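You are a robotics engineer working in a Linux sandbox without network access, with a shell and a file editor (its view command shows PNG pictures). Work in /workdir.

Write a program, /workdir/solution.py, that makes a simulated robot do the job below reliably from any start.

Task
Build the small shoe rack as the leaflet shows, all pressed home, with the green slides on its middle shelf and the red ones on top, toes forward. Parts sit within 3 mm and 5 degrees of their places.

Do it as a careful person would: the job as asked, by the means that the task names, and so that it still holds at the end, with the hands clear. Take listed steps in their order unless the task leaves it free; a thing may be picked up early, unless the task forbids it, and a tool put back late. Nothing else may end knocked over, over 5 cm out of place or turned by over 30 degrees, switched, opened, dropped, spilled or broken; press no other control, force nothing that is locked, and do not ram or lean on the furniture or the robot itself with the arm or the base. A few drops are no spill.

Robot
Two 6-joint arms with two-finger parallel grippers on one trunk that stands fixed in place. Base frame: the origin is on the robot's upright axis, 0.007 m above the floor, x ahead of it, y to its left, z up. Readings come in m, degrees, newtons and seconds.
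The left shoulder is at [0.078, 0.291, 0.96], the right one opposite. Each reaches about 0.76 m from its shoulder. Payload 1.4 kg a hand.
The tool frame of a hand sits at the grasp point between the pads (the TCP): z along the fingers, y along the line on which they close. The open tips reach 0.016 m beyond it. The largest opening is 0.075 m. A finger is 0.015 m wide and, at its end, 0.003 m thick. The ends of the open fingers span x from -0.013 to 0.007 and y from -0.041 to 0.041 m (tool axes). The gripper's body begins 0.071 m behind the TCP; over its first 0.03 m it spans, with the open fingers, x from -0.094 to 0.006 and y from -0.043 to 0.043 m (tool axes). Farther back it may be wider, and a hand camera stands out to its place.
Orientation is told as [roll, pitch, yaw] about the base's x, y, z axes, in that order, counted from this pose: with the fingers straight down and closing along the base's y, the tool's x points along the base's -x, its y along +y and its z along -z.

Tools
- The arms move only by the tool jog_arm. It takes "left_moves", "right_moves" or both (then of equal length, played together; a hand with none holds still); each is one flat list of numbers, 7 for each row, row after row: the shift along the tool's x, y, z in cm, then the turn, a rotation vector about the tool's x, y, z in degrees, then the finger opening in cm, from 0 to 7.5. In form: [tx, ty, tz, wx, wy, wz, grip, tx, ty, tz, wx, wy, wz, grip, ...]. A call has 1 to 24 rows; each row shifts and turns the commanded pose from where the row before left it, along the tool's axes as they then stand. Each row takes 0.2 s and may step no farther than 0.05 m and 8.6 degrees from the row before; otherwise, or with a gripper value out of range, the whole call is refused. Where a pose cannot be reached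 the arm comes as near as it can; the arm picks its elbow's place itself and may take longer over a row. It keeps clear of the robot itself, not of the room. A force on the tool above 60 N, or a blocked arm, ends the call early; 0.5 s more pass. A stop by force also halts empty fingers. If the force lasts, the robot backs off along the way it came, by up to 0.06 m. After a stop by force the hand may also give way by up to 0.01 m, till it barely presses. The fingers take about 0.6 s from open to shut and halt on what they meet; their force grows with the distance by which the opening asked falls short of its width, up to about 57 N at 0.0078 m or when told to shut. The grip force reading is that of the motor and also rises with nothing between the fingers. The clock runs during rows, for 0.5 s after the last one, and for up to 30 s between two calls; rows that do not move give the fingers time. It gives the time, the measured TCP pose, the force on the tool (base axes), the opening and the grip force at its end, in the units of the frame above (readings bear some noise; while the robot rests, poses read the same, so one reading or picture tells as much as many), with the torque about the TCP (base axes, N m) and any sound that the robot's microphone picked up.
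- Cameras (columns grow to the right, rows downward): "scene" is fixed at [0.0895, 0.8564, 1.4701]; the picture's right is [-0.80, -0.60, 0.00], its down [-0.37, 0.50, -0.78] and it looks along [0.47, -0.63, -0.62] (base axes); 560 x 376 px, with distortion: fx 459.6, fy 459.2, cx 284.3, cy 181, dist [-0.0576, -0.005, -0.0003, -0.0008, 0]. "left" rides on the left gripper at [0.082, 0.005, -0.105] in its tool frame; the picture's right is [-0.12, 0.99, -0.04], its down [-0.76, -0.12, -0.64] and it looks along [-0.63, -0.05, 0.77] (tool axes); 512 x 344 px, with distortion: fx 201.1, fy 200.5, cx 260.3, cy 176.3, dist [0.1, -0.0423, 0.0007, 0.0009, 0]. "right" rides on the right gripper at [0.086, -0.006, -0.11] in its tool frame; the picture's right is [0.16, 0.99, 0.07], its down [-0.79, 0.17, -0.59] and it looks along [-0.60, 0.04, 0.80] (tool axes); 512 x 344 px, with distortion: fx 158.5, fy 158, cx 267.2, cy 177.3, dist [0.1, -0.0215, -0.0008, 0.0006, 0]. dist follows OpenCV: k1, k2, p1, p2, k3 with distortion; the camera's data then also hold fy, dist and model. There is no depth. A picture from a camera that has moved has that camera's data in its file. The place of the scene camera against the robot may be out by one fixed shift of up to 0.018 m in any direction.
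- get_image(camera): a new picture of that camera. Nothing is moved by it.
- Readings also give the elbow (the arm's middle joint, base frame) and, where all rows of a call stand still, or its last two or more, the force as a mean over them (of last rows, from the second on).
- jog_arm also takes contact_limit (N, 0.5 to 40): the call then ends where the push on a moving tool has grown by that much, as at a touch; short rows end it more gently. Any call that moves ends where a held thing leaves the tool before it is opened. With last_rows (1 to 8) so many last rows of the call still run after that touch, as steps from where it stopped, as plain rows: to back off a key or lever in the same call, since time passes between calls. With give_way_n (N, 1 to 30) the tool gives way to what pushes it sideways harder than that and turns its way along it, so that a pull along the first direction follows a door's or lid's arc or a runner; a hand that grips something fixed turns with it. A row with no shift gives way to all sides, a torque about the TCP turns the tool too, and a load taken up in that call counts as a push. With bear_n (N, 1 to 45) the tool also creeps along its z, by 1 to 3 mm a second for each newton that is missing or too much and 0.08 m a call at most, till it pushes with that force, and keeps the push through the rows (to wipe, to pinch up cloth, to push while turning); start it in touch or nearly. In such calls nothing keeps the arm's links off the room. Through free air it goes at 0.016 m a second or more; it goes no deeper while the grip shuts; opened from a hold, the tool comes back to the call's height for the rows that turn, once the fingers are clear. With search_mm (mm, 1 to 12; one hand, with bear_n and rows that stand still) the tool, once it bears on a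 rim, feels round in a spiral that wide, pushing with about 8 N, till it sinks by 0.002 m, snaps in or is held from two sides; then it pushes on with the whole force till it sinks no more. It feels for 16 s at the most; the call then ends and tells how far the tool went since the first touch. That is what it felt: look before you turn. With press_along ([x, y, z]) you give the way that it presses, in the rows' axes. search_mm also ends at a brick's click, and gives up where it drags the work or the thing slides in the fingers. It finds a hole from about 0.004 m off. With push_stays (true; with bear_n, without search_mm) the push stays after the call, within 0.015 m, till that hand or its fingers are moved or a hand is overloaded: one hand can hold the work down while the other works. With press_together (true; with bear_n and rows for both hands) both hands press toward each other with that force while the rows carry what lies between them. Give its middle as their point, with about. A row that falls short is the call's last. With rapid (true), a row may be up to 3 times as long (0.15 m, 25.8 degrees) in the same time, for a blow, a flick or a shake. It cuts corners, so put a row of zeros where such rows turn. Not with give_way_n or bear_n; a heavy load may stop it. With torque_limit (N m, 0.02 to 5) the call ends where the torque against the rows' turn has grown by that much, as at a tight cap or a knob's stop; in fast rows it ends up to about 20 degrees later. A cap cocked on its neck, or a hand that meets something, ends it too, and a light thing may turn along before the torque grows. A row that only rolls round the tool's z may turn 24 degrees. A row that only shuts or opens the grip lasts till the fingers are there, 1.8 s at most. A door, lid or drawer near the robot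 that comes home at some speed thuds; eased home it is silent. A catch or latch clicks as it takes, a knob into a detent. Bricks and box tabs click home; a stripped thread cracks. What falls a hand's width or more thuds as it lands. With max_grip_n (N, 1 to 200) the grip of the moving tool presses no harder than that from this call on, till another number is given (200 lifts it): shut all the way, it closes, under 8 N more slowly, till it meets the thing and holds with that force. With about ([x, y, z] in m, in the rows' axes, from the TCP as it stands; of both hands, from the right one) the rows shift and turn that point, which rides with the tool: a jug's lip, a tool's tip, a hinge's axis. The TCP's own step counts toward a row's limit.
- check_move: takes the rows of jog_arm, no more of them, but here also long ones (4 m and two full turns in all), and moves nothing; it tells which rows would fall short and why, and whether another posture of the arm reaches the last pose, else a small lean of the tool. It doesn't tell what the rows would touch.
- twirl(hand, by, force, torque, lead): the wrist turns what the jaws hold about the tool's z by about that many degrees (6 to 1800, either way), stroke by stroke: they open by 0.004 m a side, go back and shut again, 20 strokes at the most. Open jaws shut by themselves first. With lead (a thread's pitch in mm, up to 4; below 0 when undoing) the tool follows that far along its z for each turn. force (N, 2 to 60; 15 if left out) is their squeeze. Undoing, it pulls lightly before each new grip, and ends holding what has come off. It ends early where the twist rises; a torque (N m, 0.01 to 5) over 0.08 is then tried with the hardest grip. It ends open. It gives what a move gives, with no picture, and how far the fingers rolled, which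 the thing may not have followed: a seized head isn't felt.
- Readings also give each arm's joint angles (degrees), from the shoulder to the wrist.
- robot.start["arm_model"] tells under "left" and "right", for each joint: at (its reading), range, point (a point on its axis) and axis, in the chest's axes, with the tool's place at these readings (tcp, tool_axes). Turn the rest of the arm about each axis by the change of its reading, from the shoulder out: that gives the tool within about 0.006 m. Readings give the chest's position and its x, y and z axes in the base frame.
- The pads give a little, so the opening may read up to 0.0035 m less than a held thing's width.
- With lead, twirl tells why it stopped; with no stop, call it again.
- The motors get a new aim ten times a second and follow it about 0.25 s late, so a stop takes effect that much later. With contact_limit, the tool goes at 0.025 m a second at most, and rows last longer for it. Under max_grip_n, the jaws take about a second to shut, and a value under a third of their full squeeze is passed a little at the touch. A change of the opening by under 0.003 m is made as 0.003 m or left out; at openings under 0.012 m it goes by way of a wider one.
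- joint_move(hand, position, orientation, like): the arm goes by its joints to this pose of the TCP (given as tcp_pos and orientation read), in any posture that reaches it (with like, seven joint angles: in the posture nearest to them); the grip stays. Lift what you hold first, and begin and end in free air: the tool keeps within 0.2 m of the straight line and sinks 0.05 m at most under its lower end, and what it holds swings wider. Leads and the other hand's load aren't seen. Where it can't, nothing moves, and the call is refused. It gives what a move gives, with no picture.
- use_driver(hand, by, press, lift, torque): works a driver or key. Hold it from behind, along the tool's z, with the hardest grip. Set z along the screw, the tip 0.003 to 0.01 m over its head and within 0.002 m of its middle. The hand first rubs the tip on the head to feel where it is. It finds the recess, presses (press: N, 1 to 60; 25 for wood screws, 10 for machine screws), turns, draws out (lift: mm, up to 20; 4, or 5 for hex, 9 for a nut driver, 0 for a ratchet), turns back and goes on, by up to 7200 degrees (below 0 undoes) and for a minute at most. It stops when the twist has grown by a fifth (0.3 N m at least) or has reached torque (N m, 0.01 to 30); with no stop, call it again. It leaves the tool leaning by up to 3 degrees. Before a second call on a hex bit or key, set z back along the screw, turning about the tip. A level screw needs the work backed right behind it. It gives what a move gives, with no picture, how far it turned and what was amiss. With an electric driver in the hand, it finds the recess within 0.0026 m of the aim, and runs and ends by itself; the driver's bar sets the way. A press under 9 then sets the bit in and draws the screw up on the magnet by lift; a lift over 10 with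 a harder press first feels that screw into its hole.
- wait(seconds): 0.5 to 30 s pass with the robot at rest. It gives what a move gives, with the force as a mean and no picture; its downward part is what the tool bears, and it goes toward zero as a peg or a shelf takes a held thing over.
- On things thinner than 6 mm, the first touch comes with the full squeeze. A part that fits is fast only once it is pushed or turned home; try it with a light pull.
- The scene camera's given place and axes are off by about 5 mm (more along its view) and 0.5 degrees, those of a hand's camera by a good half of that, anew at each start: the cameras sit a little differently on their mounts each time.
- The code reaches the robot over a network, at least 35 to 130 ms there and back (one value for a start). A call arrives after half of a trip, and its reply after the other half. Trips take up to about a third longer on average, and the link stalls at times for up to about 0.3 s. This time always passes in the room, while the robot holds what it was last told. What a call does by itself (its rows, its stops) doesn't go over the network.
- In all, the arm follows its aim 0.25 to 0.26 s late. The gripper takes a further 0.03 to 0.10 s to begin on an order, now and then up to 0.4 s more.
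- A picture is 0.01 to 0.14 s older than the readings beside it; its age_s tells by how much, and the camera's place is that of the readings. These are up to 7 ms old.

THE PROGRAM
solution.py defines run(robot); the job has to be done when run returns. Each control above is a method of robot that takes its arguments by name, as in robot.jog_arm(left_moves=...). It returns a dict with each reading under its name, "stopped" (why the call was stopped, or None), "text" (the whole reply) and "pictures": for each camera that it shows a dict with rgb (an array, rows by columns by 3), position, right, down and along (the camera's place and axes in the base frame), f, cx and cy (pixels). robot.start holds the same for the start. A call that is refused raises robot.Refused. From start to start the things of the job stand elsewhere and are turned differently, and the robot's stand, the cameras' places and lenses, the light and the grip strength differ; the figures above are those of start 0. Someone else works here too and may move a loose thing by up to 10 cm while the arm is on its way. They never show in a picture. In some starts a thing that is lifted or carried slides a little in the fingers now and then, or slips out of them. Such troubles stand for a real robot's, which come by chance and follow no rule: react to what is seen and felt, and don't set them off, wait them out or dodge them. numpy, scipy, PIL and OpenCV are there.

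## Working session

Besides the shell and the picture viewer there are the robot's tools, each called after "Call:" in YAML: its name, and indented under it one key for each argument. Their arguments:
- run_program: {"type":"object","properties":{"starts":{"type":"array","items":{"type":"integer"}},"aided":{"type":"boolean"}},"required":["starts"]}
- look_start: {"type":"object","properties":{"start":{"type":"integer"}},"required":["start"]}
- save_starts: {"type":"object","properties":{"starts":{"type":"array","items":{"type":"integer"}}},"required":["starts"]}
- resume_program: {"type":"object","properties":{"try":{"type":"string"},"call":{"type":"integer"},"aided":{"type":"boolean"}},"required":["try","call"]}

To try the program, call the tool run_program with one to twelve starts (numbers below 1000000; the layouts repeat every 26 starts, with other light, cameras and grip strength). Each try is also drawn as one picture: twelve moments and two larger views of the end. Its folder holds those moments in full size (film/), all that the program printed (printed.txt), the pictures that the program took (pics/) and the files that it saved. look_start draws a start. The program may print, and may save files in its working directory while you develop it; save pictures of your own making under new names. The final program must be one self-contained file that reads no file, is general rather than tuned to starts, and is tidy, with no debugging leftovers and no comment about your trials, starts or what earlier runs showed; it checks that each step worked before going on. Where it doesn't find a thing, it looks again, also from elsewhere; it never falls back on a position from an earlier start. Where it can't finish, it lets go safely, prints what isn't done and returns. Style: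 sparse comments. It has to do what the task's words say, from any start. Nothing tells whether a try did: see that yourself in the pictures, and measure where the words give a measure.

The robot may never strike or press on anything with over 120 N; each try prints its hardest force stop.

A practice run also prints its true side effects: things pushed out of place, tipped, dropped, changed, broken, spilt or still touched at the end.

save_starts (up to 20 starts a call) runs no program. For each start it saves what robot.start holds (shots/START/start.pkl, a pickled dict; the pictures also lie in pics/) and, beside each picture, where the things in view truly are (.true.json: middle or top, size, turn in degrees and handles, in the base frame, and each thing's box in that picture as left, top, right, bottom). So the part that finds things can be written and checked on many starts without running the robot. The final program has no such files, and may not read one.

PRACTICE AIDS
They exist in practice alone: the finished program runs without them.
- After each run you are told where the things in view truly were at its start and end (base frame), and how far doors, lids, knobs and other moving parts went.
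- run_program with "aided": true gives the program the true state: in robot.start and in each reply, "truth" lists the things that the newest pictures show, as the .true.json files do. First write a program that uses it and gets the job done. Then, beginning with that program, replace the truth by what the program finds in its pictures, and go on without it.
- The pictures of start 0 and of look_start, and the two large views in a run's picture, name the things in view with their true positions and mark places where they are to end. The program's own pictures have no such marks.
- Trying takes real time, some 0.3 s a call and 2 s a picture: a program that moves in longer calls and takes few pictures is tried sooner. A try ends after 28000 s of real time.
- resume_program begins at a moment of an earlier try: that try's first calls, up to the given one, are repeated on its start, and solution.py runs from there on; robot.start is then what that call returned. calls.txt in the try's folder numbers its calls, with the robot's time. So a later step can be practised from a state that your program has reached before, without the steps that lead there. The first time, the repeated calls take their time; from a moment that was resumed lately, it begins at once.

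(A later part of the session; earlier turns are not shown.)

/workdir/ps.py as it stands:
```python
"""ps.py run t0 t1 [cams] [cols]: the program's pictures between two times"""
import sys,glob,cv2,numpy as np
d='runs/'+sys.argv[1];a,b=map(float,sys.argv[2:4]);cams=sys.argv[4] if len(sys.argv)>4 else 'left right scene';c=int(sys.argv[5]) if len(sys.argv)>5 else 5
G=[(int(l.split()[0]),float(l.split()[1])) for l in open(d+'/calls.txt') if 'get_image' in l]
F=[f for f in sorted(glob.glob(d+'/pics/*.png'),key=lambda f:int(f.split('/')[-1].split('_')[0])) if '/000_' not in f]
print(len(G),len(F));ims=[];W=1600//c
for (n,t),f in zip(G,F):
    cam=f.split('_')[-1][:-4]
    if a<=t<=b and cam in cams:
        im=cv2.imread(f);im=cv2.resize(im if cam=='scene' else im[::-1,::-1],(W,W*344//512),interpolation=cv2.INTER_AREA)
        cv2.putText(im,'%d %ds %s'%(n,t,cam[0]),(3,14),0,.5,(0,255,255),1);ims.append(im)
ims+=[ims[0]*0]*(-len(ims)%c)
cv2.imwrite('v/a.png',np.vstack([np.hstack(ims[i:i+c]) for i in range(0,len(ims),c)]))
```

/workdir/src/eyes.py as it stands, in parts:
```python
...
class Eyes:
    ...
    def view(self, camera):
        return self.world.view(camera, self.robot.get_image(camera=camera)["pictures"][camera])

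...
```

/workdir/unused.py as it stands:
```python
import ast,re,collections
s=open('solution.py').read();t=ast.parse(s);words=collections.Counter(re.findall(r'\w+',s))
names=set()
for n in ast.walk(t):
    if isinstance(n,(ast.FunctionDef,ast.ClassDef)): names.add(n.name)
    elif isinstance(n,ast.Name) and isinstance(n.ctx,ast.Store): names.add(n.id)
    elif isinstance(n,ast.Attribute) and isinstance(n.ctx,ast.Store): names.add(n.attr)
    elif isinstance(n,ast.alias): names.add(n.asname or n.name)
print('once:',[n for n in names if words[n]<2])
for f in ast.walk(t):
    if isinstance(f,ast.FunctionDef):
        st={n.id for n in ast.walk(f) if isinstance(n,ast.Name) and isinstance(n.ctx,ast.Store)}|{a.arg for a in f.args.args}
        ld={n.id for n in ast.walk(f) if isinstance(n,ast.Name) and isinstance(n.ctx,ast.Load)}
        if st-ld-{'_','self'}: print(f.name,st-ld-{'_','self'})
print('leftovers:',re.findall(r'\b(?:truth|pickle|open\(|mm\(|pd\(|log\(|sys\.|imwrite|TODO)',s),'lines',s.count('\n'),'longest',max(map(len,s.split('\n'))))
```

Call:
run_program:
  starts: [276,277,278,279,280,281,282,283,284,285]

```text
start 276: the program ran to its end; ended at 836 s after 654 calls; force stops 0; side effects: none; picture: runs/068_start276/film.png
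truly, at the start (base frame, m): small blue shelf middle [0.502, -0.034, 0.773], turned -99.0 degrees; small green slide middle [0.371, 0.358, 0.783], turned -164.0 degrees; small green slide middle [0.377, -0.418, 0.783], turned -160.0 degrees; small red slide middle [0.514, 0.371, 0.783], turned -170.0 degrees; small red slide middle [0.513, -0.41, 0.783], turned -175.0 degrees; small cream shelf middle [0.454, 0.208, 0.773], turned 177.0 degrees; small pink shelf middle [0.442, -0.291, 0.773], turned -177.0 degrees; short tube middle [0.338, -0.153, 0.824], turned 118.0 degrees; short tube middle [0.293, -0.147, 0.824], turned 150.0 degrees; short tube middle [0.347, -0.088, 0.824], turned 60.0 degrees; short tube middle [0.303, -0.082, 0.824], turned 57.0 degrees; short tube middle [0.356, -0.023, 0.824], turned 167.0 degrees; short tube middle [0.312, -0.017, 0.824], turned -151.0 degrees; short tube middle [0.366, 0.042, 0.824], turned -37.0 degrees; short tube middle [0.321, 0.049, 0.824], turned 80.0 degrees; tube block middle [0.33, -0.052, 0.771], turned 82.0 degrees
truly, at the end (base frame, m): small blue shelf middle [0.496, -0.029, 0.773], turned -98.0 degrees; small green slide middle [0.504, 0.021, 0.933], turned 172.0 degrees; small green slide middle [0.488, -0.081, 0.933], turned 172.0 degrees; small red slide middle [0.505, 0.022, 1.056], turned 172.0 degrees; small red slide middle [0.488, -0.08, 1.056], turned 171.0 degrees; small cream shelf middle [0.496, -0.029, 0.896], turned -98.0 degrees; small pink shelf middle [0.496, -0.029, 1.018], turned -98.0 degrees; short tube middle [0.419, -0.149, 0.958], turned 43.0 degrees; short tube middle [0.535, -0.166, 0.958], turned 105.0 degrees; short tube middle [0.574, 0.09, 0.958], turned 121.0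 degrees; short tube middle [0.457, 0.107, 0.958], turned 131.0 degrees; short tube middle [0.419, -0.149, 0.836], turned 167.0 degrees; short tube middle [0.536, -0.166, 0.836], turned 163.0 degrees; short tube middle [0.573, 0.09, 0.836], turned 21.0 degrees; short tube middle [0.457, 0.107, 0.836], turned 50.0 degrees; tube block middle [0.333, -0.053, 0.771], turned 82.0 degrees

start 277: the program ran to its end; ended at 1016 s after 771 calls; force stops 0; side effects: none; picture: runs/068_start277/film.png
truly, at the start (base frame, m): small blue shelf middle [0.442, 0.171, 0.763], turned -93.0 degrees; small green slide middle [0.314, -0.231, 0.773], turned 20.0 degrees; small green slide middle [0.282, 0.541, 0.773], turned 179.0 degrees; small red slide middle [0.428, 0.553, 0.773], turned -13.0 degrees; small red slide middle [0.482, -0.228, 0.773], turned 14.0 degrees; small cream shelf middle [0.345, 0.412, 0.763], turned -174.0 degrees; small pink shelf middle [0.401, -0.082, 0.763], turned 176.0 degrees; short tube middle [0.238, 0.259, 0.818], turned 31.0 degrees; short tube middle [0.286, 0.265, 0.818], turned 14.0 degrees; short tube middle [0.246, 0.188, 0.818], turned -166.0 degrees; short tube middle [0.295, 0.194, 0.818], turned 21.0 degrees; short tube middle [0.255, 0.117, 0.818], turned -161.0 degrees; short tube middle [0.303, 0.123, 0.818], turned 109.0 degrees; short tube middle [0.263, 0.046, 0.818], turned -103.0 degrees; short tube middle [0.312, 0.052, 0.818], turned -156.0 degrees; tube block middle [0.275, 0.155, 0.761], turned -83.0 degrees
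truly, at the end (base frame, m): small blue shelf middle [0.442, 0.174, 0.763], turned -94.0 degrees; small green slide middle [0.445, 0.231, 0.937], turned 177.0 degrees; small green slide middle [0.437, 0.117, 0.937], turned 176.0 degrees; small red slide middle [0.439, 0.116, 1.069], turned 176.0 degrees; small red slide middle [0.445, 0.231, 1.069], turned 175.0 degrees; small cream shelf middle [0.442, 0.174, 0.896], turned -94.0 degrees; small pink shelf middle [0.442, 0.174, 1.028], turned -94.0 degrees; short tube middle [0.515, 0.31, 0.831], turned 50.0 degrees; short tube middle [0.496, 0.029, 0.831], turned -87.0 degrees; short tube middle [0.388, 0.319, 0.831], turned -131.0 degrees; short tube middle [0.368, 0.038, 0.831], turned -20.0 degrees; short tube middle [0.368, 0.038, 0.963], turned -127.0 degrees; short tube middle [0.515, 0.31, 0.963], turned 173.0 degrees; short tube middle [0.496, 0.029, 0.963], turned -99.0 degrees; short tube middle [0.387, 0.318, 0.963], turned -167.0 degrees; tube block middle [0.279, 0.153, 0.761], turned -83.0 degrees

start 278: the program ran to its end; ended at 1027 s after 760 calls; force stops 0; side effects: none; picture: runs/068_start278/film.png
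truly, at the start (base frame, m): small blue shelf middle [0.486, 0.059, 0.772], turned -95.0 degrees; small green slide middle [0.367, 0.477, 0.782], turned 18.0 degrees; small green slide middle [0.297, -0.328, 0.782], turned 58.0 degrees; small red slide middle [0.555, 0.442, 0.782], turned -178.0 degrees; small red slide middle [0.473, -0.364, 0.782], turned 169.0 degrees; small cream shelf middle [0.457, 0.323, 0.772], turned 175.0 degrees; small pink shelf middle [0.39, -0.173, 0.772], turned -3.0 degrees; short tube middle [0.334, -0.047, 0.828], turned -7.0 degrees; short tube middle [0.285, -0.043, 0.828], turned -110.0 degrees; short tube middle [0.34, 0.026, 0.828], turned 121.0 degrees; short tube middle [0.29, 0.029, 0.828], turned -74.0 degrees; short tube middle [0.345, 0.098, 0.828], turned -165.0 degrees; short tube middle [0.295, 0.102, 0.828], turned -41.0 degrees; short tube middle [0.35, 0.171, 0.828], turned 161.0 degrees; short tube middle [0.3, 0.174, 0.828], turned 55.0 degrees; tube block middle [0.317, 0.064, 0.769], turned 86.0 degrees
truly, at the end (base frame, m): small blue shelf middle [0.484, 0.059, 0.772], turned -96.0 degrees; small green slide middle [0.478, 0.002, 0.949], turned 174.0 degrees; small green slide middle [0.49, 0.116, 0.949], turned 175.0 degrees; small red slide middle [0.479, 0.002, 1.084], turned 175.0 degrees; small red slide middle [0.49, 0.117, 1.084], turned 174.0 degrees; small cream shelf middle [0.484, 0.059, 0.907], turned -96.0 degrees; small pink shelf middle [0.484, 0.059, 1.042], turned 84.0 degrees; short tube middle [0.405, -0.077, 0.976], turned -54.0 degrees; short tube middle [0.434, 0.208, 0.976], turned 23.0 degrees; short tube middle [0.534, -0.09, 0.976], turned 91.0 degrees; short tube middle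 [0.564, 0.194, 0.976], turned 45.0 degrees; short tube middle [0.404, -0.076, 0.841], turned -152.0 degrees; short tube middle [0.434, 0.208, 0.841], turned -119.0 degrees; short tube middle [0.534, -0.09, 0.841], turned -157.0 degrees; short tube middle [0.564, 0.194, 0.841], turned 144.0 degrees

start 279: the program ran to its end; ended at 1024 s after 779 calls; force stops 0; side effects: none; picture: runs/068_start279/film.png
truly, at the start (base frame, m): small blue shelf middle [0.501, -0.133, 0.758], turned -105.0 degrees; small green slide middle [0.405, -0.533, 0.768], turned -120.0 degrees; small green slide middle [0.264, -0.487, 0.768], turned -34.0 degrees; small red slide middle [0.496, 0.271, 0.768], turned 175.0 degrees; small red slide middle [0.658, 0.224, 0.768], turned -176.0 degrees; small cream shelf middle [0.517, 0.129, 0.758], turned 159.0 degrees; small pink shelf middle [0.397, -0.373, 0.758], turned -10.0 degrees; short tube middle [0.363, -0.205, 0.812], turned -92.0 degrees; short tube middle [0.315, -0.197, 0.812], turned 66.0 degrees; short tube middle [0.375, -0.135, 0.812], turned -11.0 degrees; short tube middle [0.327, -0.127, 0.812], turned -71.0 degrees; short tube middle [0.387, -0.066, 0.812], turned -65.0 degrees; short tube middle [0.339, -0.058, 0.812], turned 97.0 degrees; short tube middle [0.399, 0.003, 0.812], turned -34.0 degrees; short tube middle [0.351, 0.012, 0.812], turned -8.0 degrees; tube block middle [0.357, -0.097, 0.756], turned 80.0 degrees
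truly, at the end (base frame, m): small blue shelf middle [0.501, -0.132, 0.758], turned -106.0 degrees; small green slide middle [0.516, -0.079, 0.929], turned 164.0 degrees; small green slide middle [0.486, -0.186, 0.929], turned 164.0 degrees; small red slide middle [0.517, -0.078, 1.06], turned 165.0 degrees; small red slide middle [0.486, -0.186, 1.06], turned 164.0 degrees; small cream shelf middle [0.501, -0.132, 0.889], turned 74.0 degrees; small pink shelf middle [0.501, -0.132, 1.019], turned 74.0 degrees; short tube middle [0.524, -0.283, 0.956], turned -98.0 degrees; short tube middle [0.599, -0.016, 0.956], turned 46.0 degrees; short tube middle [0.478, 0.018, 0.956], turned 14.0 degrees; short tube middle [0.403, -0.249, 0.825], turned 148.0 degrees; short tube middle [0.403, -0.249, 0.956], turned -130.0 degrees; short tube middle [0.525, -0.283, 0.825], turned -44.0 degrees; short tube middle [0.599, -0.016, 0.825], turned -86.0 degrees; short tube middle [0.477, 0.018, 0.825], turned 106.0 degrees; tube block middle [0.359, -0.096, 0.756], turned 80.0 degrees

start 280: the program ran to its end; ended at 1130 s after 870 calls; force stops 0; side effects: none; picture: runs/068_start280/film.png
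truly, at the start (base frame, m): small blue shelf middle [0.581, -0.169, 0.775], turned -88.0 degrees; small green slide middle [0.382, 0.212, 0.785], turned 17.0 degrees; small green slide middle [0.448, -0.533, 0.785], turned -160.0 degrees; small red slide middle [0.574, 0.198, 0.785], turned 5.0 degrees; small red slide middle [0.622, -0.565, 0.785], turned -147.0 degrees; small cream shelf middle [0.524, -0.407, 0.775], turned 179.0 degrees; small pink shelf middle [0.527, 0.081, 0.775], turned 1.0 degrees; short tube middle [0.388, -0.045, 0.829], turned 25.0 degrees; short tube middle [0.436, -0.046, 0.829], turned 56.0 degrees; short tube middle [0.386, -0.114, 0.829], turned 133.0 degrees; short tube middle [0.433, -0.116, 0.829], turned -89.0 degrees; short tube middle [0.383, -0.184, 0.829], turned -116.0 degrees; short tube middle [0.431, -0.185, 0.829], turned 137.0 degrees; short tube middle [0.381, -0.253, 0.829], turned 57.0 degrees; short tube middle [0.428, -0.255, 0.829], turned 47.0 degrees; tube block middle [0.408, -0.15, 0.773], turned -92.0 degrees
truly, at the end (base frame, m): small blue shelf middle [0.581, -0.176, 0.775], turned -87.0 degrees; small green slide middle [0.584, -0.231, 0.944], turned -177.0 degrees; small green slide middle [0.581, -0.121, 0.944], turned -177.0 degrees; small red slide middle [0.585, -0.231, 1.073], turned -178.0 degrees; small red slide middle [0.578, -0.119, 1.073], turned -177.0 degrees; small cream shelf middle [0.581, -0.176, 0.904], turned -88.0 degrees; small pink shelf middle [0.581, -0.176, 1.033], turned -88.0 degrees; short tube middle [0.525, -0.315, 0.97], turned -76.0 degrees; short tube middle [0.513, -0.042, 0.97], turned 29.0 degrees; short tube middle [0.638, -0.037, 0.97], turned 44.0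 degrees; short tube middle [0.649, -0.31, 0.97], turned -99.0 degrees; short tube middle [0.513, -0.042, 0.841], turned -127.0 degrees; short tube middle [0.525, -0.315, 0.841], turned 141.0 degrees; short tube middle [0.637, -0.036, 0.841], turned 62.0 degrees; short tube middle [0.65, -0.31, 0.841], turned -23.0 degrees; tube block middle [0.417, -0.148, 0.773], turned -93.0 degrees

start 281: the program ran to its end; ended at 2718 s after 1440 calls; force stops 0; side effects: none; picture: runs/068_start281/film.png
truly, at the start (base frame, m): small blue shelf middle [0.434, 0.135, 0.758], turned -74.0 degrees; small green slide middle [0.187, 0.508, 0.769], turned -180.0 degrees; small green slide middle [0.562, -0.217, 0.769], turned 17.0 degrees; small red slide middle [0.385, -0.266, 0.769], turned 2.0 degrees; small red slide middle [0.364, 0.524, 0.769], turned 7.0 degrees; small cream shelf middle [0.327, 0.383, 0.758], turned 8.0 degrees; small pink shelf middle [0.438, -0.117, 0.758], turned -166.0 degrees; short tube middle [0.322, -0.005, 0.814], turned 11.0 degrees; short tube middle [0.274, -0.016, 0.814], turned 59.0 degrees; short tube middle [0.306, 0.065, 0.814], turned -100.0 degrees; short tube middle [0.258, 0.054, 0.814], turned -168.0 degrees; short tube middle [0.29, 0.135, 0.814], turned 118.0 degrees; short tube middle [0.242, 0.124, 0.814], turned 68.0 degrees; short tube middle [0.274, 0.205, 0.814], turned 158.0 degrees; short tube middle [0.226, 0.194, 0.814], turned -108.0 degrees; tube block middle [0.274, 0.095, 0.756], turned 103.0 degrees
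truly, at the end (base frame, m): small blue shelf middle [0.433, 0.132, 0.758], turned -74.0 degrees; small green slide middle [0.451, 0.075, 0.934], turned -163.0 degrees; small green slide middle [0.416, 0.187, 0.934], turned -163.0 degrees; small red slide middle [0.45, 0.077, 1.067], turned -164.0 degrees; small red slide middle [0.418, 0.188, 1.067], turned -164.0 degrees; small cream shelf middle [0.433, 0.132, 0.892], turned -73.0 degrees; small pink shelf middle [0.433, 0.132, 1.026], turned -74.0 degrees; short tube middle [0.535, 0.015, 0.961], turned -47.0 degrees; short tube middle [0.454, 0.286, 0.961], turned 168.0 degrees; short tube middle [0.411, -0.022, 0.827], turned 7.0 degrees; short tube middle [0.331, 0.249, 0.827], turned 131.0 degrees; short tube middle [0.535, 0.014, 0.827], turned -148.0 degrees; short tube middle [0.455, 0.286, 0.827], turned -153.0 degrees; short tube middle [0.331, 0.249, 0.961], turned 141.0 degrees; short tube middle [0.412, -0.022, 0.961], turned -57.0 degrees; tube block middle [0.279, 0.097, 0.756], turned 103.0 degrees

start 282: the program ran to its end; ended at 1031 s after 808 calls; force stops 0; side effects: none; picture: runs/068_start282/film.png
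truly, at the start (base frame, m): small blue shelf middle [0.455, 0.173, 0.766], turned -80.0 degrees; small green slide middle [0.302, 0.546, 0.776], turned -158.0 degrees; small green slide middle [0.436, -0.224, 0.776], turned 27.0 degrees; small red slide middle [0.577, -0.178, 0.776], turned -143.0 degrees; small red slide middle [0.447, 0.588, 0.776], turned 8.0 degrees; small cream shelf middle [0.359, 0.426, 0.766], turned -163.0 degrees; small pink shelf middle [0.484, -0.068, 0.766], turned -167.0 degrees; short tube middle [0.363, 0.04, 0.819], turned 134.0 degrees; short tube middle [0.316, 0.032, 0.819], turned 149.0 degrees; short tube middle [0.351, 0.108, 0.819], turned -59.0 degrees; short tube middle [0.305, 0.1, 0.819], turned 131.0 degrees; short tube middle [0.34, 0.175, 0.819], turned -179.0 degrees; short tube middle [0.294, 0.167, 0.819], turned -142.0 degrees; short tube middle [0.329, 0.243, 0.819], turned 120.0 degrees; short tube middle [0.282, 0.235, 0.819], turned 93.0 degrees; tube block middle [0.323, 0.137, 0.764], turned 99.0 degrees
truly, at the end (base frame, m): small blue shelf middle [0.455, 0.171, 0.766], turned -81.0 degrees; small green slide middle [0.463, 0.117, 0.933], turned -170.0 degrees; small green slide middle [0.445, 0.224, 0.933], turned -171.0 degrees; small red slide middle [0.463, 0.116, 1.06], turned -171.0 degrees; small red slide middle [0.446, 0.225, 1.06], turned -170.0 degrees; small cream shelf middle [0.455, 0.171, 0.893], turned 99.0 degrees; small pink shelf middle [0.455, 0.171, 1.021], turned -81.0 degrees; short tube middle [0.372, 0.294, 0.958], turned 120.0 degrees; short tube middle [0.416, 0.028, 0.958], turned 164.0 degrees; short tube middle [0.494, 0.314, 0.958], turned -74.0 degrees; short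 tube middle [0.537, 0.047, 0.958], turned 146.0 degrees; short tube middle [0.415, 0.028, 0.831], turned 121.0 degrees; short tube middle [0.372, 0.294, 0.831], turned -127.0 degrees; short tube middle [0.494, 0.314, 0.831], turned 164.0 degrees; short tube middle [0.537, 0.047, 0.831], turned 93.0 degrees; tube block middle [0.325, 0.136, 0.764], turned 99.0 degrees

start 283: the program ran to its end; ended at 986 s after 802 calls; force stops 0; side effects: none; picture: runs/068_start283/film.png
truly, at the start (base frame, m): small blue shelf middle [0.537, 0.07, 0.774], turned -97.0 degrees; small green slide middle [0.539, -0.299, 0.785], turned -10.0 degrees; small green slide middle [0.338, -0.291, 0.785], turned 175.0 degrees; small red slide middle [0.438, 0.471, 0.785], turned -175.0 degrees; small red slide middle [0.631, 0.44, 0.785], turned 154.0 degrees; small cream shelf middle [0.513, 0.321, 0.774], turned 173.0 degrees; small pink shelf middle [0.453, -0.166, 0.774], turned 173.0 degrees; short tube middle [0.348, 0.187, 0.831], turned -6.0 degrees; short tube middle [0.398, 0.187, 0.831], turned -153.0 degrees; short tube middle [0.348, 0.115, 0.831], turned -95.0 degrees; short tube middle [0.398, 0.114, 0.831], turned -88.0 degrees; short tube middle [0.348, 0.042, 0.831], turned -23.0 degrees; short tube middle [0.397, 0.042, 0.831], turned -7.0 degrees; short tube middle [0.347, -0.031, 0.831], turned 44.0 degrees; short tube middle [0.397, -0.031, 0.831], turned -14.0 degrees; tube block middle [0.373, 0.078, 0.772], turned -90.0 degrees
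truly, at the end (base frame, m): small blue shelf middle [0.532, 0.076, 0.774], turned -97.0 degrees; small green slide middle [0.538, 0.135, 0.951], turned 174.0 degrees; small green slide middle [0.524, 0.019, 0.951], turned 173.0 degrees; small red slide middle [0.523, 0.019, 1.086], turned 173.0 degrees; small red slide middle [0.54, 0.134, 1.086], turned 175.0 degrees; small cream shelf middle [0.532, 0.076, 0.909], turned -97.0 degrees; small pink shelf middle [0.532, 0.076, 1.044], turned -97.0 degrees; short tube middle [0.579, -0.074, 0.843], turned 3.0 degrees; short tube middle [0.614, 0.21, 0.843], turned -101.0 degrees; short tube middle [0.484, 0.226, 0.843], turned -102.0 degrees; short tube middle [0.45, -0.058, 0.843], turned -79.0 degrees; short tube middle [0.484, 0.226, 0.978], turned 61.0 degrees; short tube middle [0.614, 0.21, 0.978], turned 16.0 degrees; short tube middle [0.579, -0.074, 0.978], turned 25.0 degrees; short tube middle [0.45, -0.058, 0.978], turned -50.0 degrees

start 284: the program ran to its end; ended at 1141 s after 828 calls; force stops 0; side effects: none; picture: runs/068_start284/film.png
truly, at the start (base frame, m): small blue shelf middle [0.468, 0.116, 0.775], turned 83.0 degrees; small green slide middle [0.282, -0.264, 0.785], turned 6.0 degrees; small green slide middle [0.5, 0.516, 0.785], turned 5.0 degrees; small red slide middle [0.43, -0.271, 0.785], turned -169.0 degrees; small red slide middle [0.35, 0.515, 0.785], turned 41.0 degrees; small cream shelf middle [0.418, 0.379, 0.775], turned -172.0 degrees; small pink shelf middle [0.374, -0.127, 0.775], turned 173.0 degrees; short tube middle [0.298, 0.015, 0.83], turned 97.0 degrees; short tube middle [0.251, 0.026, 0.83], turned -1.0 degrees; short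 tube middle [0.313, 0.085, 0.83], turned 145.0 degrees; short tube middle [0.265, 0.095, 0.83], turned -171.0 degrees; short tube middle [0.328, 0.155, 0.83], turned 40.0 degrees; short tube middle [0.28, 0.165, 0.83], turned -22.0 degrees; short tube middle [0.343, 0.225, 0.83], turned 35.0 degrees; short tube middle [0.295, 0.235, 0.83], turned 155.0 degrees; tube block middle [0.297, 0.125, 0.773], turned 78.0 degrees
truly, at the end (base frame, m): small blue shelf middle [0.47, 0.119, 0.775], turned 83.0 degrees; small green slide middle [0.475, 0.175, 0.948], turned 173.0 degrees; small green slide middle [0.463, 0.062, 0.948], turned 173.0 degrees; small red slide middle [0.477, 0.176, 1.081], turned 174.0 degrees; small red slide middle [0.461, 0.063, 1.081], turned 173.0 degrees; small cream shelf middle [0.47, 0.119, 0.907], turned -97.0 degrees; small pink shelf middle [0.47, 0.119, 1.04], turned -97.0 degrees; short tube middle [0.389, -0.012, 0.975], turned 28.0 degrees; short tube middle [0.424, 0.266, 0.975], turned 111.0 degrees; short tube middle [0.551, 0.251, 0.975], turned -135.0 degrees; short tube middle [0.516, -0.028, 0.975], turned -156.0 degrees; short tube middle [0.389, -0.012, 0.843], turned -13.0 degrees; short tube middle [0.424, 0.266, 0.843], turned -32.0 degrees; short tube middle [0.551, 0.251, 0.843], turned 113.0 degrees; short tube middle [0.516, -0.028, 0.843], turned -141.0 degrees; tube block middle [0.299, 0.124, 0.773], turned 78.0 degrees

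start 285: the program ran to its end; ended at 1090 s after 770 calls; force stops 0; side effects: none; picture: runs/068_start285/film.png
truly, at the start (base frame, m): small blue shelf middle [0.516, 0.111, 0.769], turned -106.0 degrees; small green slide middle [0.344, 0.522, 0.779], turned -180.0 degrees; small green slide middle [0.584, 0.494, 0.779], turned 14.0 degrees; small red slide middle [0.384, -0.286, 0.779], turned 8.0 degrees; small red slide middle [0.545, -0.288, 0.779], turned 167.0 degrees; small cream shelf middle [0.486, -0.151, 0.769], turned 1.0 degrees; small pink shelf middle [0.49, 0.364, 0.769], turned 176.0 degrees; short tube middle [0.367, 0.024, 0.824], turned 83.0 degrees; short tube middle [0.319, 0.027, 0.824], turned 158.0 degrees; short tube middle [0.371, 0.095, 0.824], turned -112.0 degrees; short tube middle [0.323, 0.097, 0.824], turned 150.0 degrees; short tube middle [0.375, 0.165, 0.824], turned -141.0 degrees; short tube middle [0.327, 0.168, 0.824], turned -129.0 degrees; short tube middle [0.379, 0.235, 0.824], turned 49.0 degrees; short tube middle [0.331, 0.238, 0.824], turned -11.0 degrees; tube block middle [0.349, 0.131, 0.767], turned 87.0 degrees
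truly, at the end (base frame, m): small blue shelf middle [0.518, 0.106, 0.769], turned -105.0 degrees; small green slide middle [0.503, 0.053, 0.941], turned 166.0 degrees; small green slide middle [0.533, 0.161, 0.941], turned 166.0 degrees; small red slide middle [0.532, 0.16, 1.072], turned 165.0 degrees; small red slide middle [0.504, 0.052, 1.072], turned 165.0 degrees; small cream shelf middle [0.518, 0.106, 0.9], turned 75.0 degrees; small pink shelf middle [0.518, 0.106, 1.031], turned 75.0 degrees; short tube middle [0.615, 0.224, 0.836], turned -169.0 degrees; short tube middle [0.544, -0.044, 0.836], turned 104.0 degrees; short tube middle [0.422, -0.012, 0.836], turned 176.0 degrees; short tube middle [0.544, -0.044, 0.967], turned 121.0 degrees; short tube middle [0.493, 0.256, 0.836], turned 163.0 degrees; short tube middle [0.615, 0.224, 0.967], turned -20.0 degrees; short tube middle [0.493, 0.256, 0.967], turned 143.0 degrees; short tube middle [0.422, -0.012, 0.967], turned -6.0 degrees; tube block middle [0.351, 0.131, 0.767], turned 87.0 degrees
```

```bash
cd /workdir; for d in runs/068_*; do echo $d joint_moves at: $(grep joint_move $d/calls.txt | awk '{print $2}') $(cat $d/printed.txt); done; cat > /tmp/d.py <<'EOF'
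D={276:((.496,-.029),(.773,.896,1.018),((.536,-.166),(.573,.09)),[(.504,.021,.933,172),(.488,-.081,.933,172),(.505,.022,1.056,172),(.488,-.08,1.056,171)]),
277:((.442,.174),(.763,.896,1.028),((.496,.029),(.515,.31)),[(.445,.231,0,177),(.437,.117,0,176),(.439,.116,0,176),(.445,.231,0,175)]),
278:((.484,.059),(.772,.907,1.042),((.534,-.09),(.564,.194)),[(.478,.002,0,174),(.49,.116,0,175),(.479,.002,0,175),(.49,.117,0,174)]),
279:((.501,-.132),(.758,.889,1.019),((.525,-.283),(.599,-.016)),[(.516,-.079,0,164),(.486,-.186,0,164),(.517,-.078,0,165),(.486,-.186,0,164)]),
280:((.581,-.176),(.775,.904,1.033),((.65,-.31),(.637,-.036)),[(.584,-.231,0,-177),(.581,-.121,0,-177),(.585,-.231,0,-178),(.578,-.119,0,-177)]),
281:((.433,.132),(.758,.892,1.026),((.535,.014),(.455,.286)),[(.451,.075,0,-163),(.416,.187,0,-163),(.45,.077,0,-164),(.418,.188,0,-164)]),
282:((.455,.171),(.766,.893,1.021),((.537,.047),(.494,.314)),[(.463,.117,0,-170),(.445,.224,0,-171),(.463,.116,0,-171),(.446,.225,0,-170)]),
283:((.532,.076),(.774,.909,1.044),((.579,-.074),(.614,.21)),[(.538,.135,0,174),(.524,.019,0,173),(.523,.019,0,173),(.54,.134,0,175)]),
284:((.47,.119),(.775,.907,1.04),((.516,-.028),(.551,.251)),[(.475,.175,0,173),(.463,.062,0,173),(.477,.176,0,174),(.461,.063,0,173)]),
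285:((.518,.106),(.769,.9,1.031),((.544,-.044),(.615,.224)),[(.503,.053,0,166),(.533,.161,0,166),(.532,.16,0,165),(.504,.052,0,165)])}
EOF
(echo "import numpy as np"; cat /tmp/d.py; sed -n '/^ns=/,$p' /tmp/m.py) > /tmp/m2.py; python /tmp/m2.py
```

```text
runs/068_start276 joint_moves at: 7.5 10.7
runs/068_start277 joint_moves at: 8.3 11.2
runs/068_start278 joint_moves at: 8.3 11.6
runs/068_start279 joint_moves at: 9.7 12.6 938.6 944.1
runs/068_start280 joint_moves at: 8.4 12.1
runs/068_start281 joint_moves at: 8.2 10.9 237.3 242.3
runs/068_start282 joint_moves at: 8.8 11.7
runs/068_start283 joint_moves at: 7.9 10.7
runs/068_start284 joint_moves at: 7.5 10.8
runs/068_start285 joint_moves at: 9.3 12.2
276 s 0.940 slides mm [2.1 0.5 1.8 1.2] deg [ 0.2  0.2  0.2 -0.8] storeys off mm [ 0.8 -0.2]
277 s 1.023 slides mm [0.9 1.1 1.2 0.9] deg [ 0.9 -0.1 -0.1 -1.1] storeys off mm [-0. -1.]
278 s 1.038 slides mm [0.8 0.8 1.4 0.2] deg [0. 1. 1. 0.] storeys off mm [0.1 0.1]
279 s 1.007 slides mm [1.3 0.3 1.  0.3] deg [-0.5 -0.5  0.5 -0.5] storeys off mm [ 0.1 -0.9]
280 s 0.997 slides mm [0.8 2.8 1.6 1.3] deg [ 0.3  0.3 -0.7  0.3] storeys off mm [-0.6 -0.6]
281 s 1.030 slides mm [2.4 0.8 0.8 1.4] deg [ 0.6  0.6 -0.4 -0.4] storeys off mm [0.1 0.1]
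282 s 0.983 slides mm [0.8 1.8 1.  0.4] deg [ 0.9 -0.1 -0.1  0.9] storeys off mm [-0.8  0.2]
283 s 1.040 slides mm [1.6 1.2 2.  0.9] deg [1. 0. 0. 2.] storeys off mm [-0.2 -0.2]
284 s 1.022 slides mm [2.3 0.3 0.3 2. ] deg [0.2 0.2 1.2 0.2] storeys off mm [-0.8  0.2]
285 s 1.007 slides mm [1.6 0.7 0.7 0.7] deg [ 0.8  0.8 -0.2 -0.2] storeys off mm [0. 0.]
```

View /workdir/runs/068_start281/film.png

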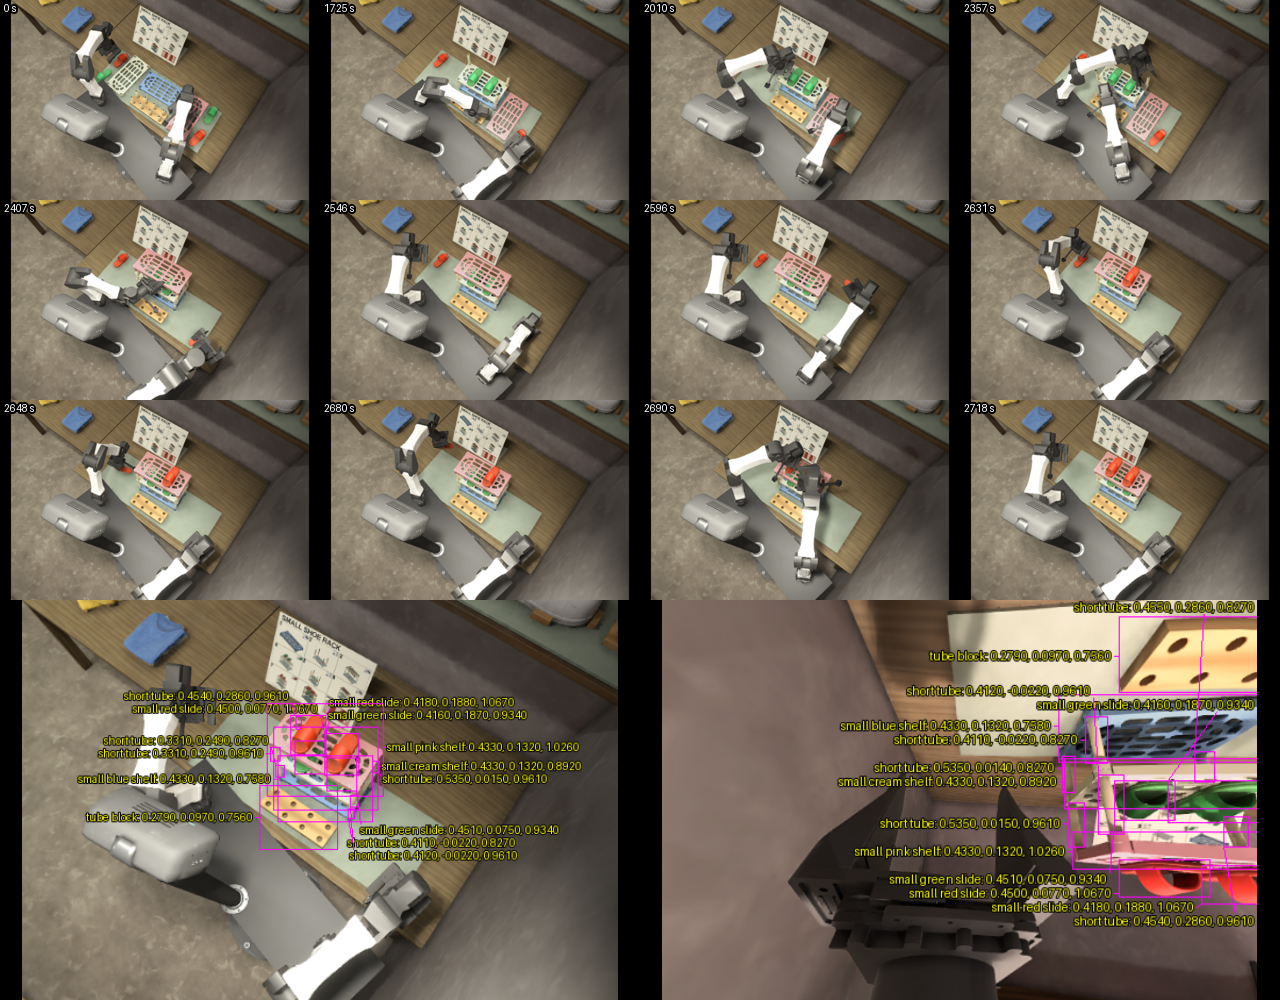

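```bash
cd /workdir && python ps.py 068_start279 920 955 "left right scene" 5; cp v/a.png v/b.png; python ps.py 068_start281 215 470 "left right" 6
```

```text
375 375
735 735
```

View /workdir/v/b.png

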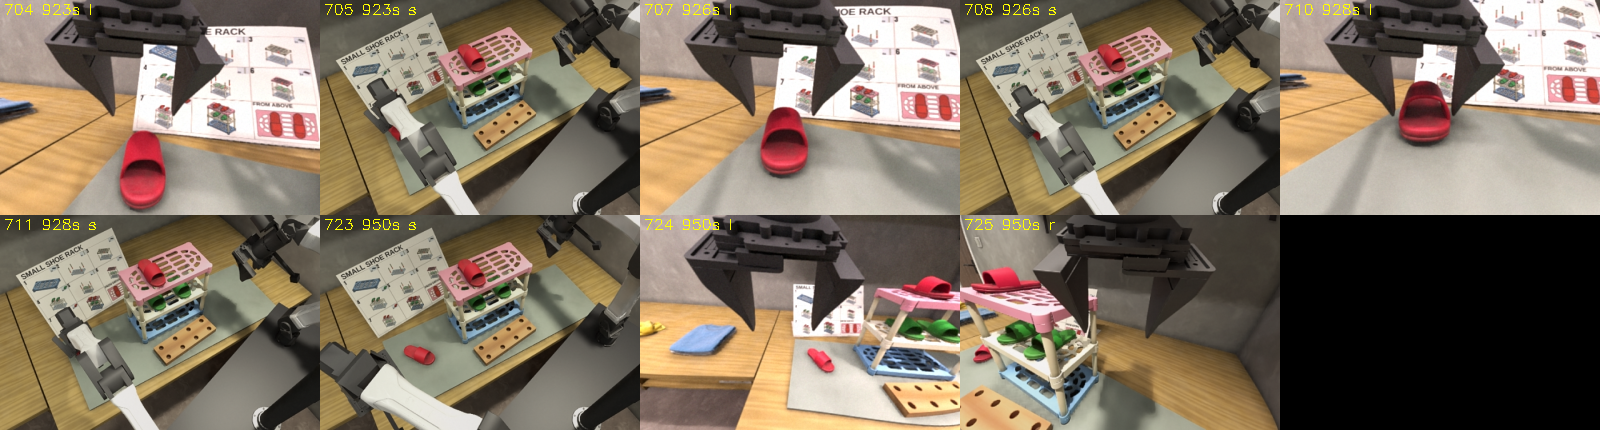

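View /workdir/v/a.png

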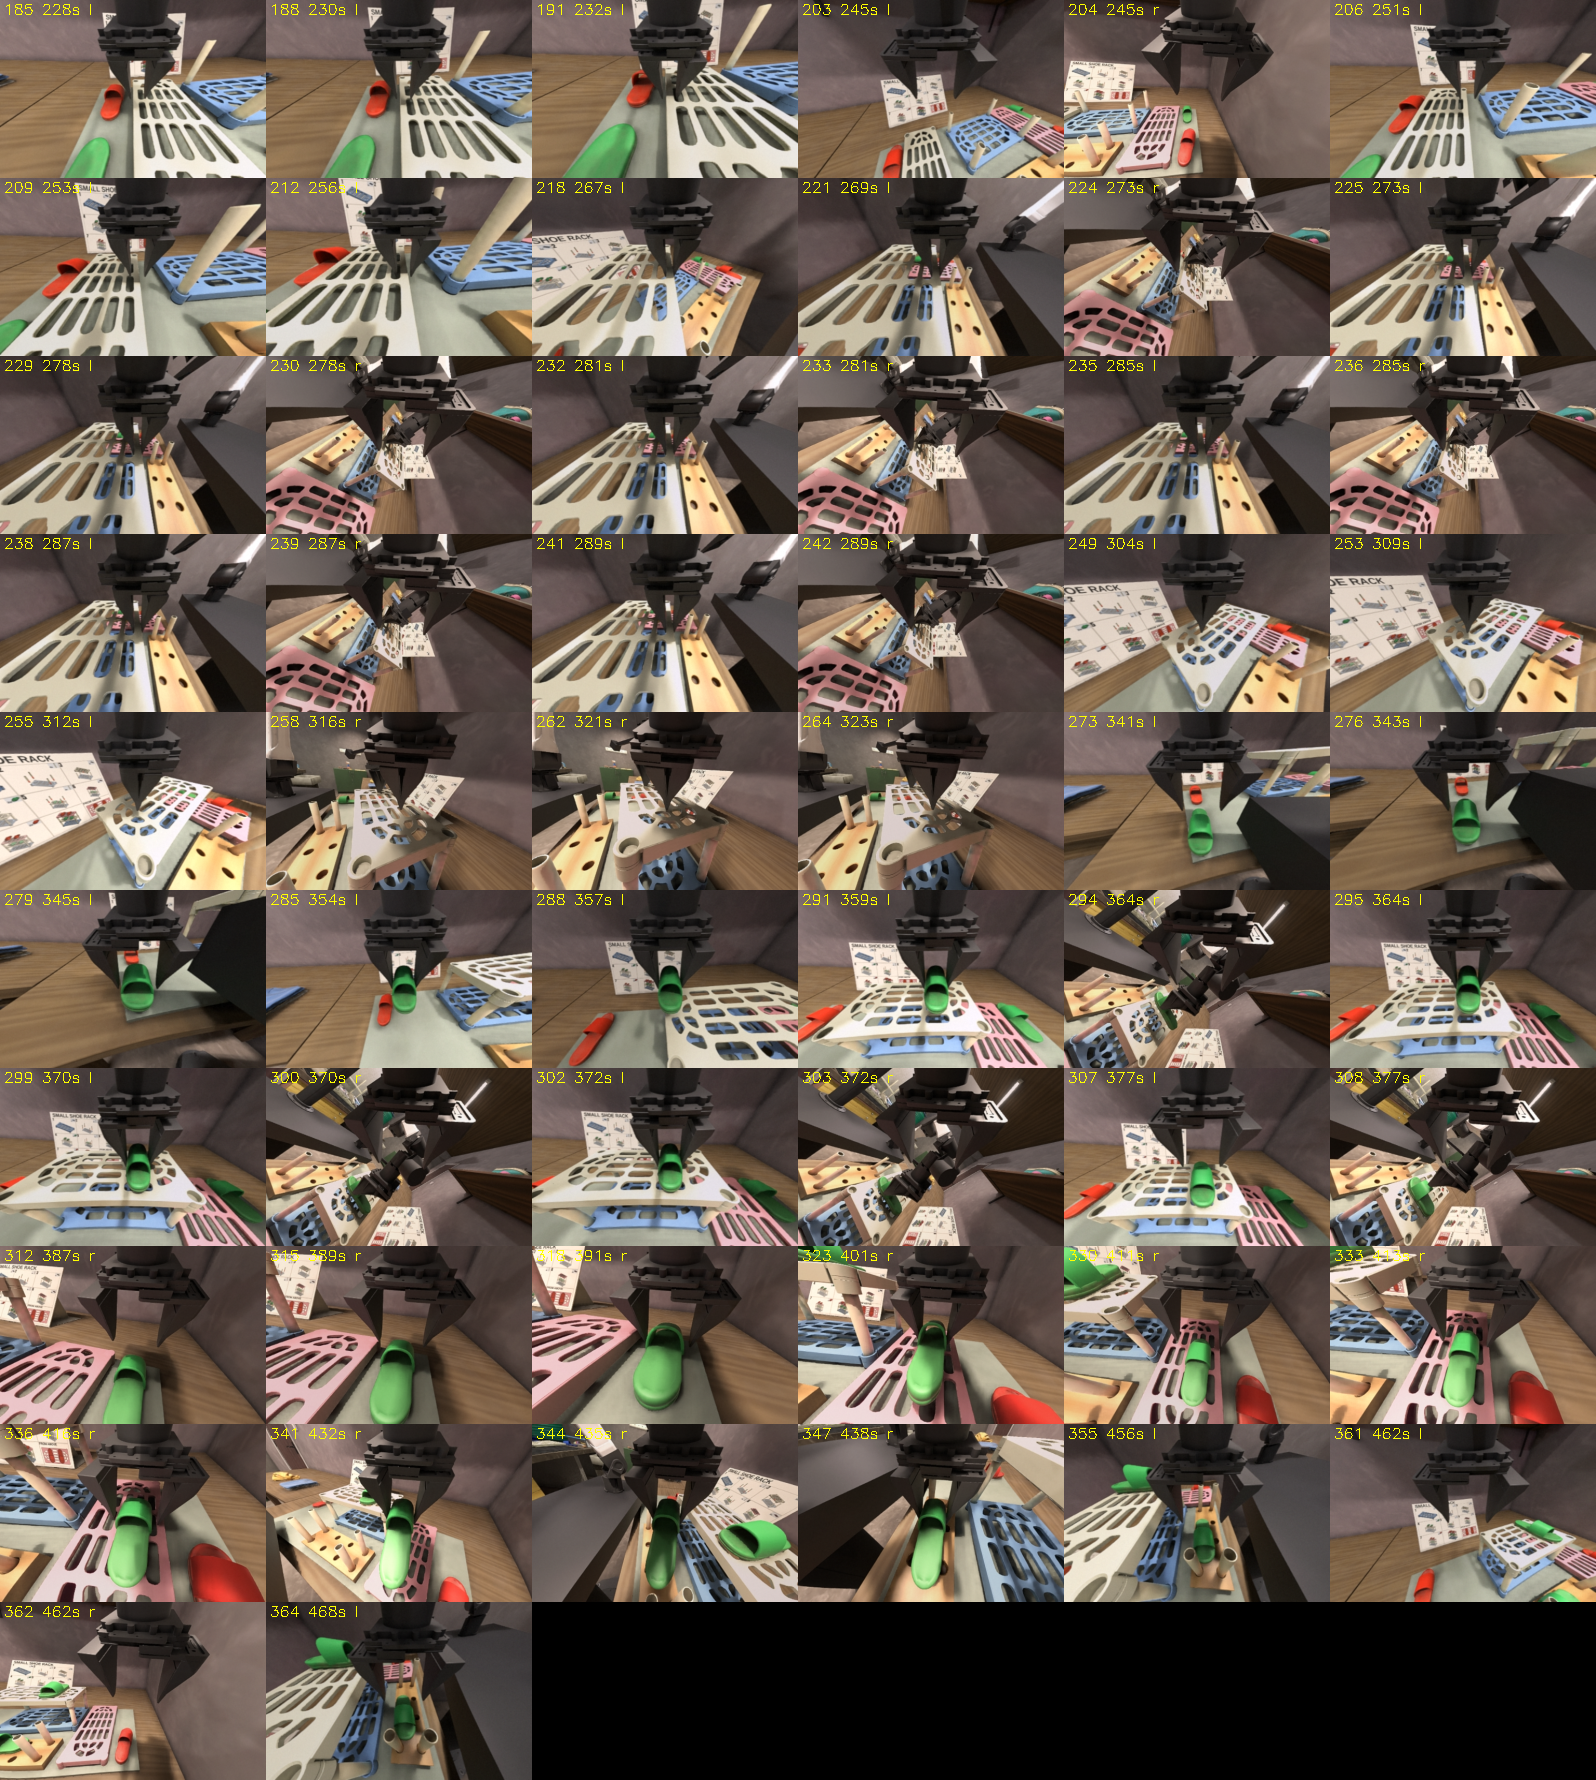

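```bash
cd /workdir && cat > ps2.py <<'EOF'
"""ps2.py run t0 t1 dt: cropped scene pictures"""
import sys,glob,cv2,numpy as np
d='runs/'+sys.argv[1];a,b,dt=map(float,sys.argv[2:5]);c=8
G=[(int(l.split()[0]),float(l.split()[1])) for l in open(d+'/calls.txt') if 'get_image' in l]
F=[f for f in sorted(glob.glob(d+'/pics/*.png'),key=lambda f:int(f.split('/')[-1].split('_')[0])) if '/000_' not in f];ims=[]
for (n,t),f in zip(G,F):
    if a<=t<=b and 'scene' in f:
        a=t+dt;im=cv2.resize(cv2.imread(f)[50:290,170:450],(200,171),interpolation=cv2.INTER_AREA);cv2.putText(im,'%d %ds'%(n,t),(3,14),0,.5,(0,255,255),1);ims.append(im)
ims+=[ims[0]*0]*(-len(ims)%c)
cv2.imwrite('v/a.png',np.vstack([np.hstack(ims[i:i+c]) for i in range(0,len(ims),c)]))
EOF
python ps2.py 068_start281 465 2420 36; awk '{if ($2-p>14) printf "%d:%.0f(+%.0f) ", $1,$2,$2-p; p=$2}' runs/068_start281/calls.txt
```

```text
558:719(+15) 564:747(+17) 570:779(+20) 576:812(+21) 614:861(+16) 620:893(+18) 626:924(+19) 632:955(+20) 638:986(+21) 644:1022(+25) 650:1058(+25) 656:1096(+26) 662:1135(+29) 668:1178(+31) 700:1228(+15) 706:1256(+16) 712:1298(+30) 718:1326(+17) 724:1358(+21) 786:1432(+15) 792:1457(+16) 798:1486(+18) 804:1517(+19) 810:1552(+22) 842:1603(+15) 848:1631(+17) 854:1661(+16) 860:1692(+18) 866:1723(+21) 905:1773(+15) 911:1799(+14) 917:1826(+17) 923:1858(+20) 929:1889(+18) 955:1925(+15) 961:1954(+15) 967:1981(+17) 1006:2030(+14) 1012:2056(+14) 1018:2083(+17) 1024:2111(+17) 1030:2140(+18) 1062:2201(+17) 1068:2233(+17) 1074:2262(+19) 1080:2294(+21) 
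```

View /workdir/v/a.png

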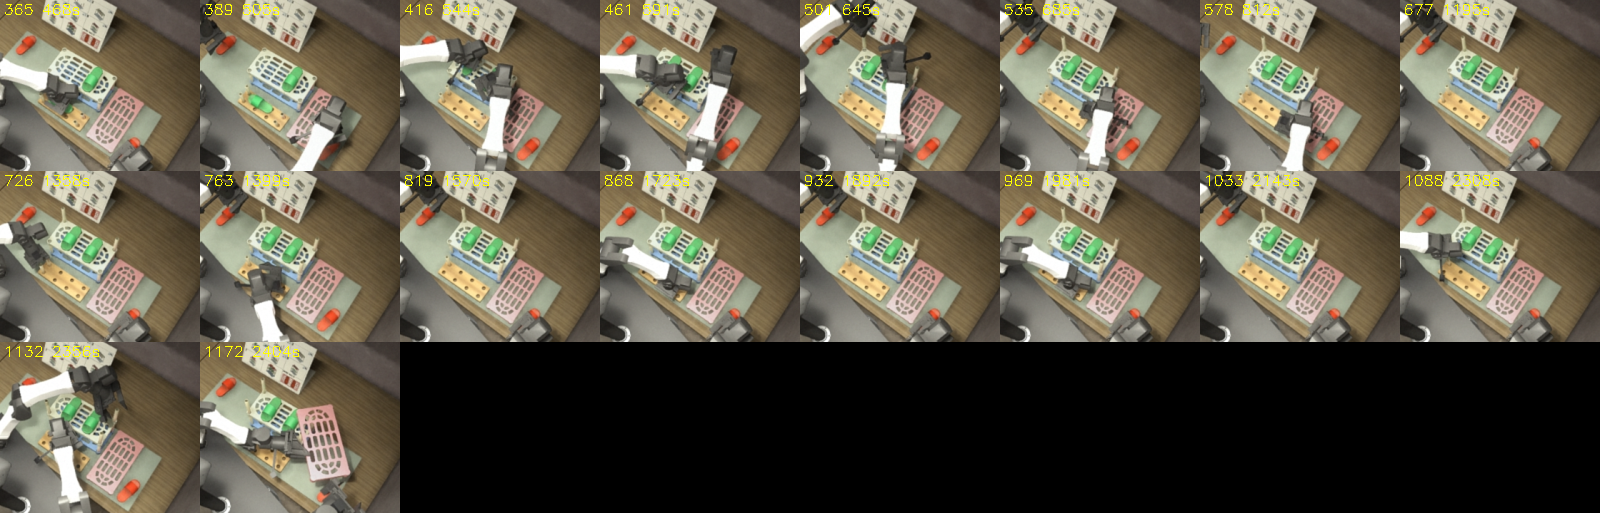

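```bash
cd /workdir && cmp solution.py old/final_c.py && echo same && wc solution.py && python unused.py; grep -n "open(\|truth\|pickle\|imwrite\|np.save" solution.py | head; grep -c "#" solution.py; ls | head -100
```

```text
same
  2375  15317 125095 solution.py
once: []
leftovers: ['log(', 'log('] lines 2375 longest 146
25
build.py
dev.py
ed.py
lg.sh
mkc.py
mock.py
mock2.py
mock3.py
mockall.sh
mv.py
off.py
old
pics
ps.py
ps2.py
runs
sheet.py
shots
solution.py
src
start0
t1.py
t2.py
t3.py
t39.py
t4.py
t5.py
t51.py
t52.py
t53.py
t54.py
t55.py
t56.py
t57.py
t58.py
t6.py
t7.py
t8.py
tr.py
unused.py
v
x1.py
x2.py
x5.py
```

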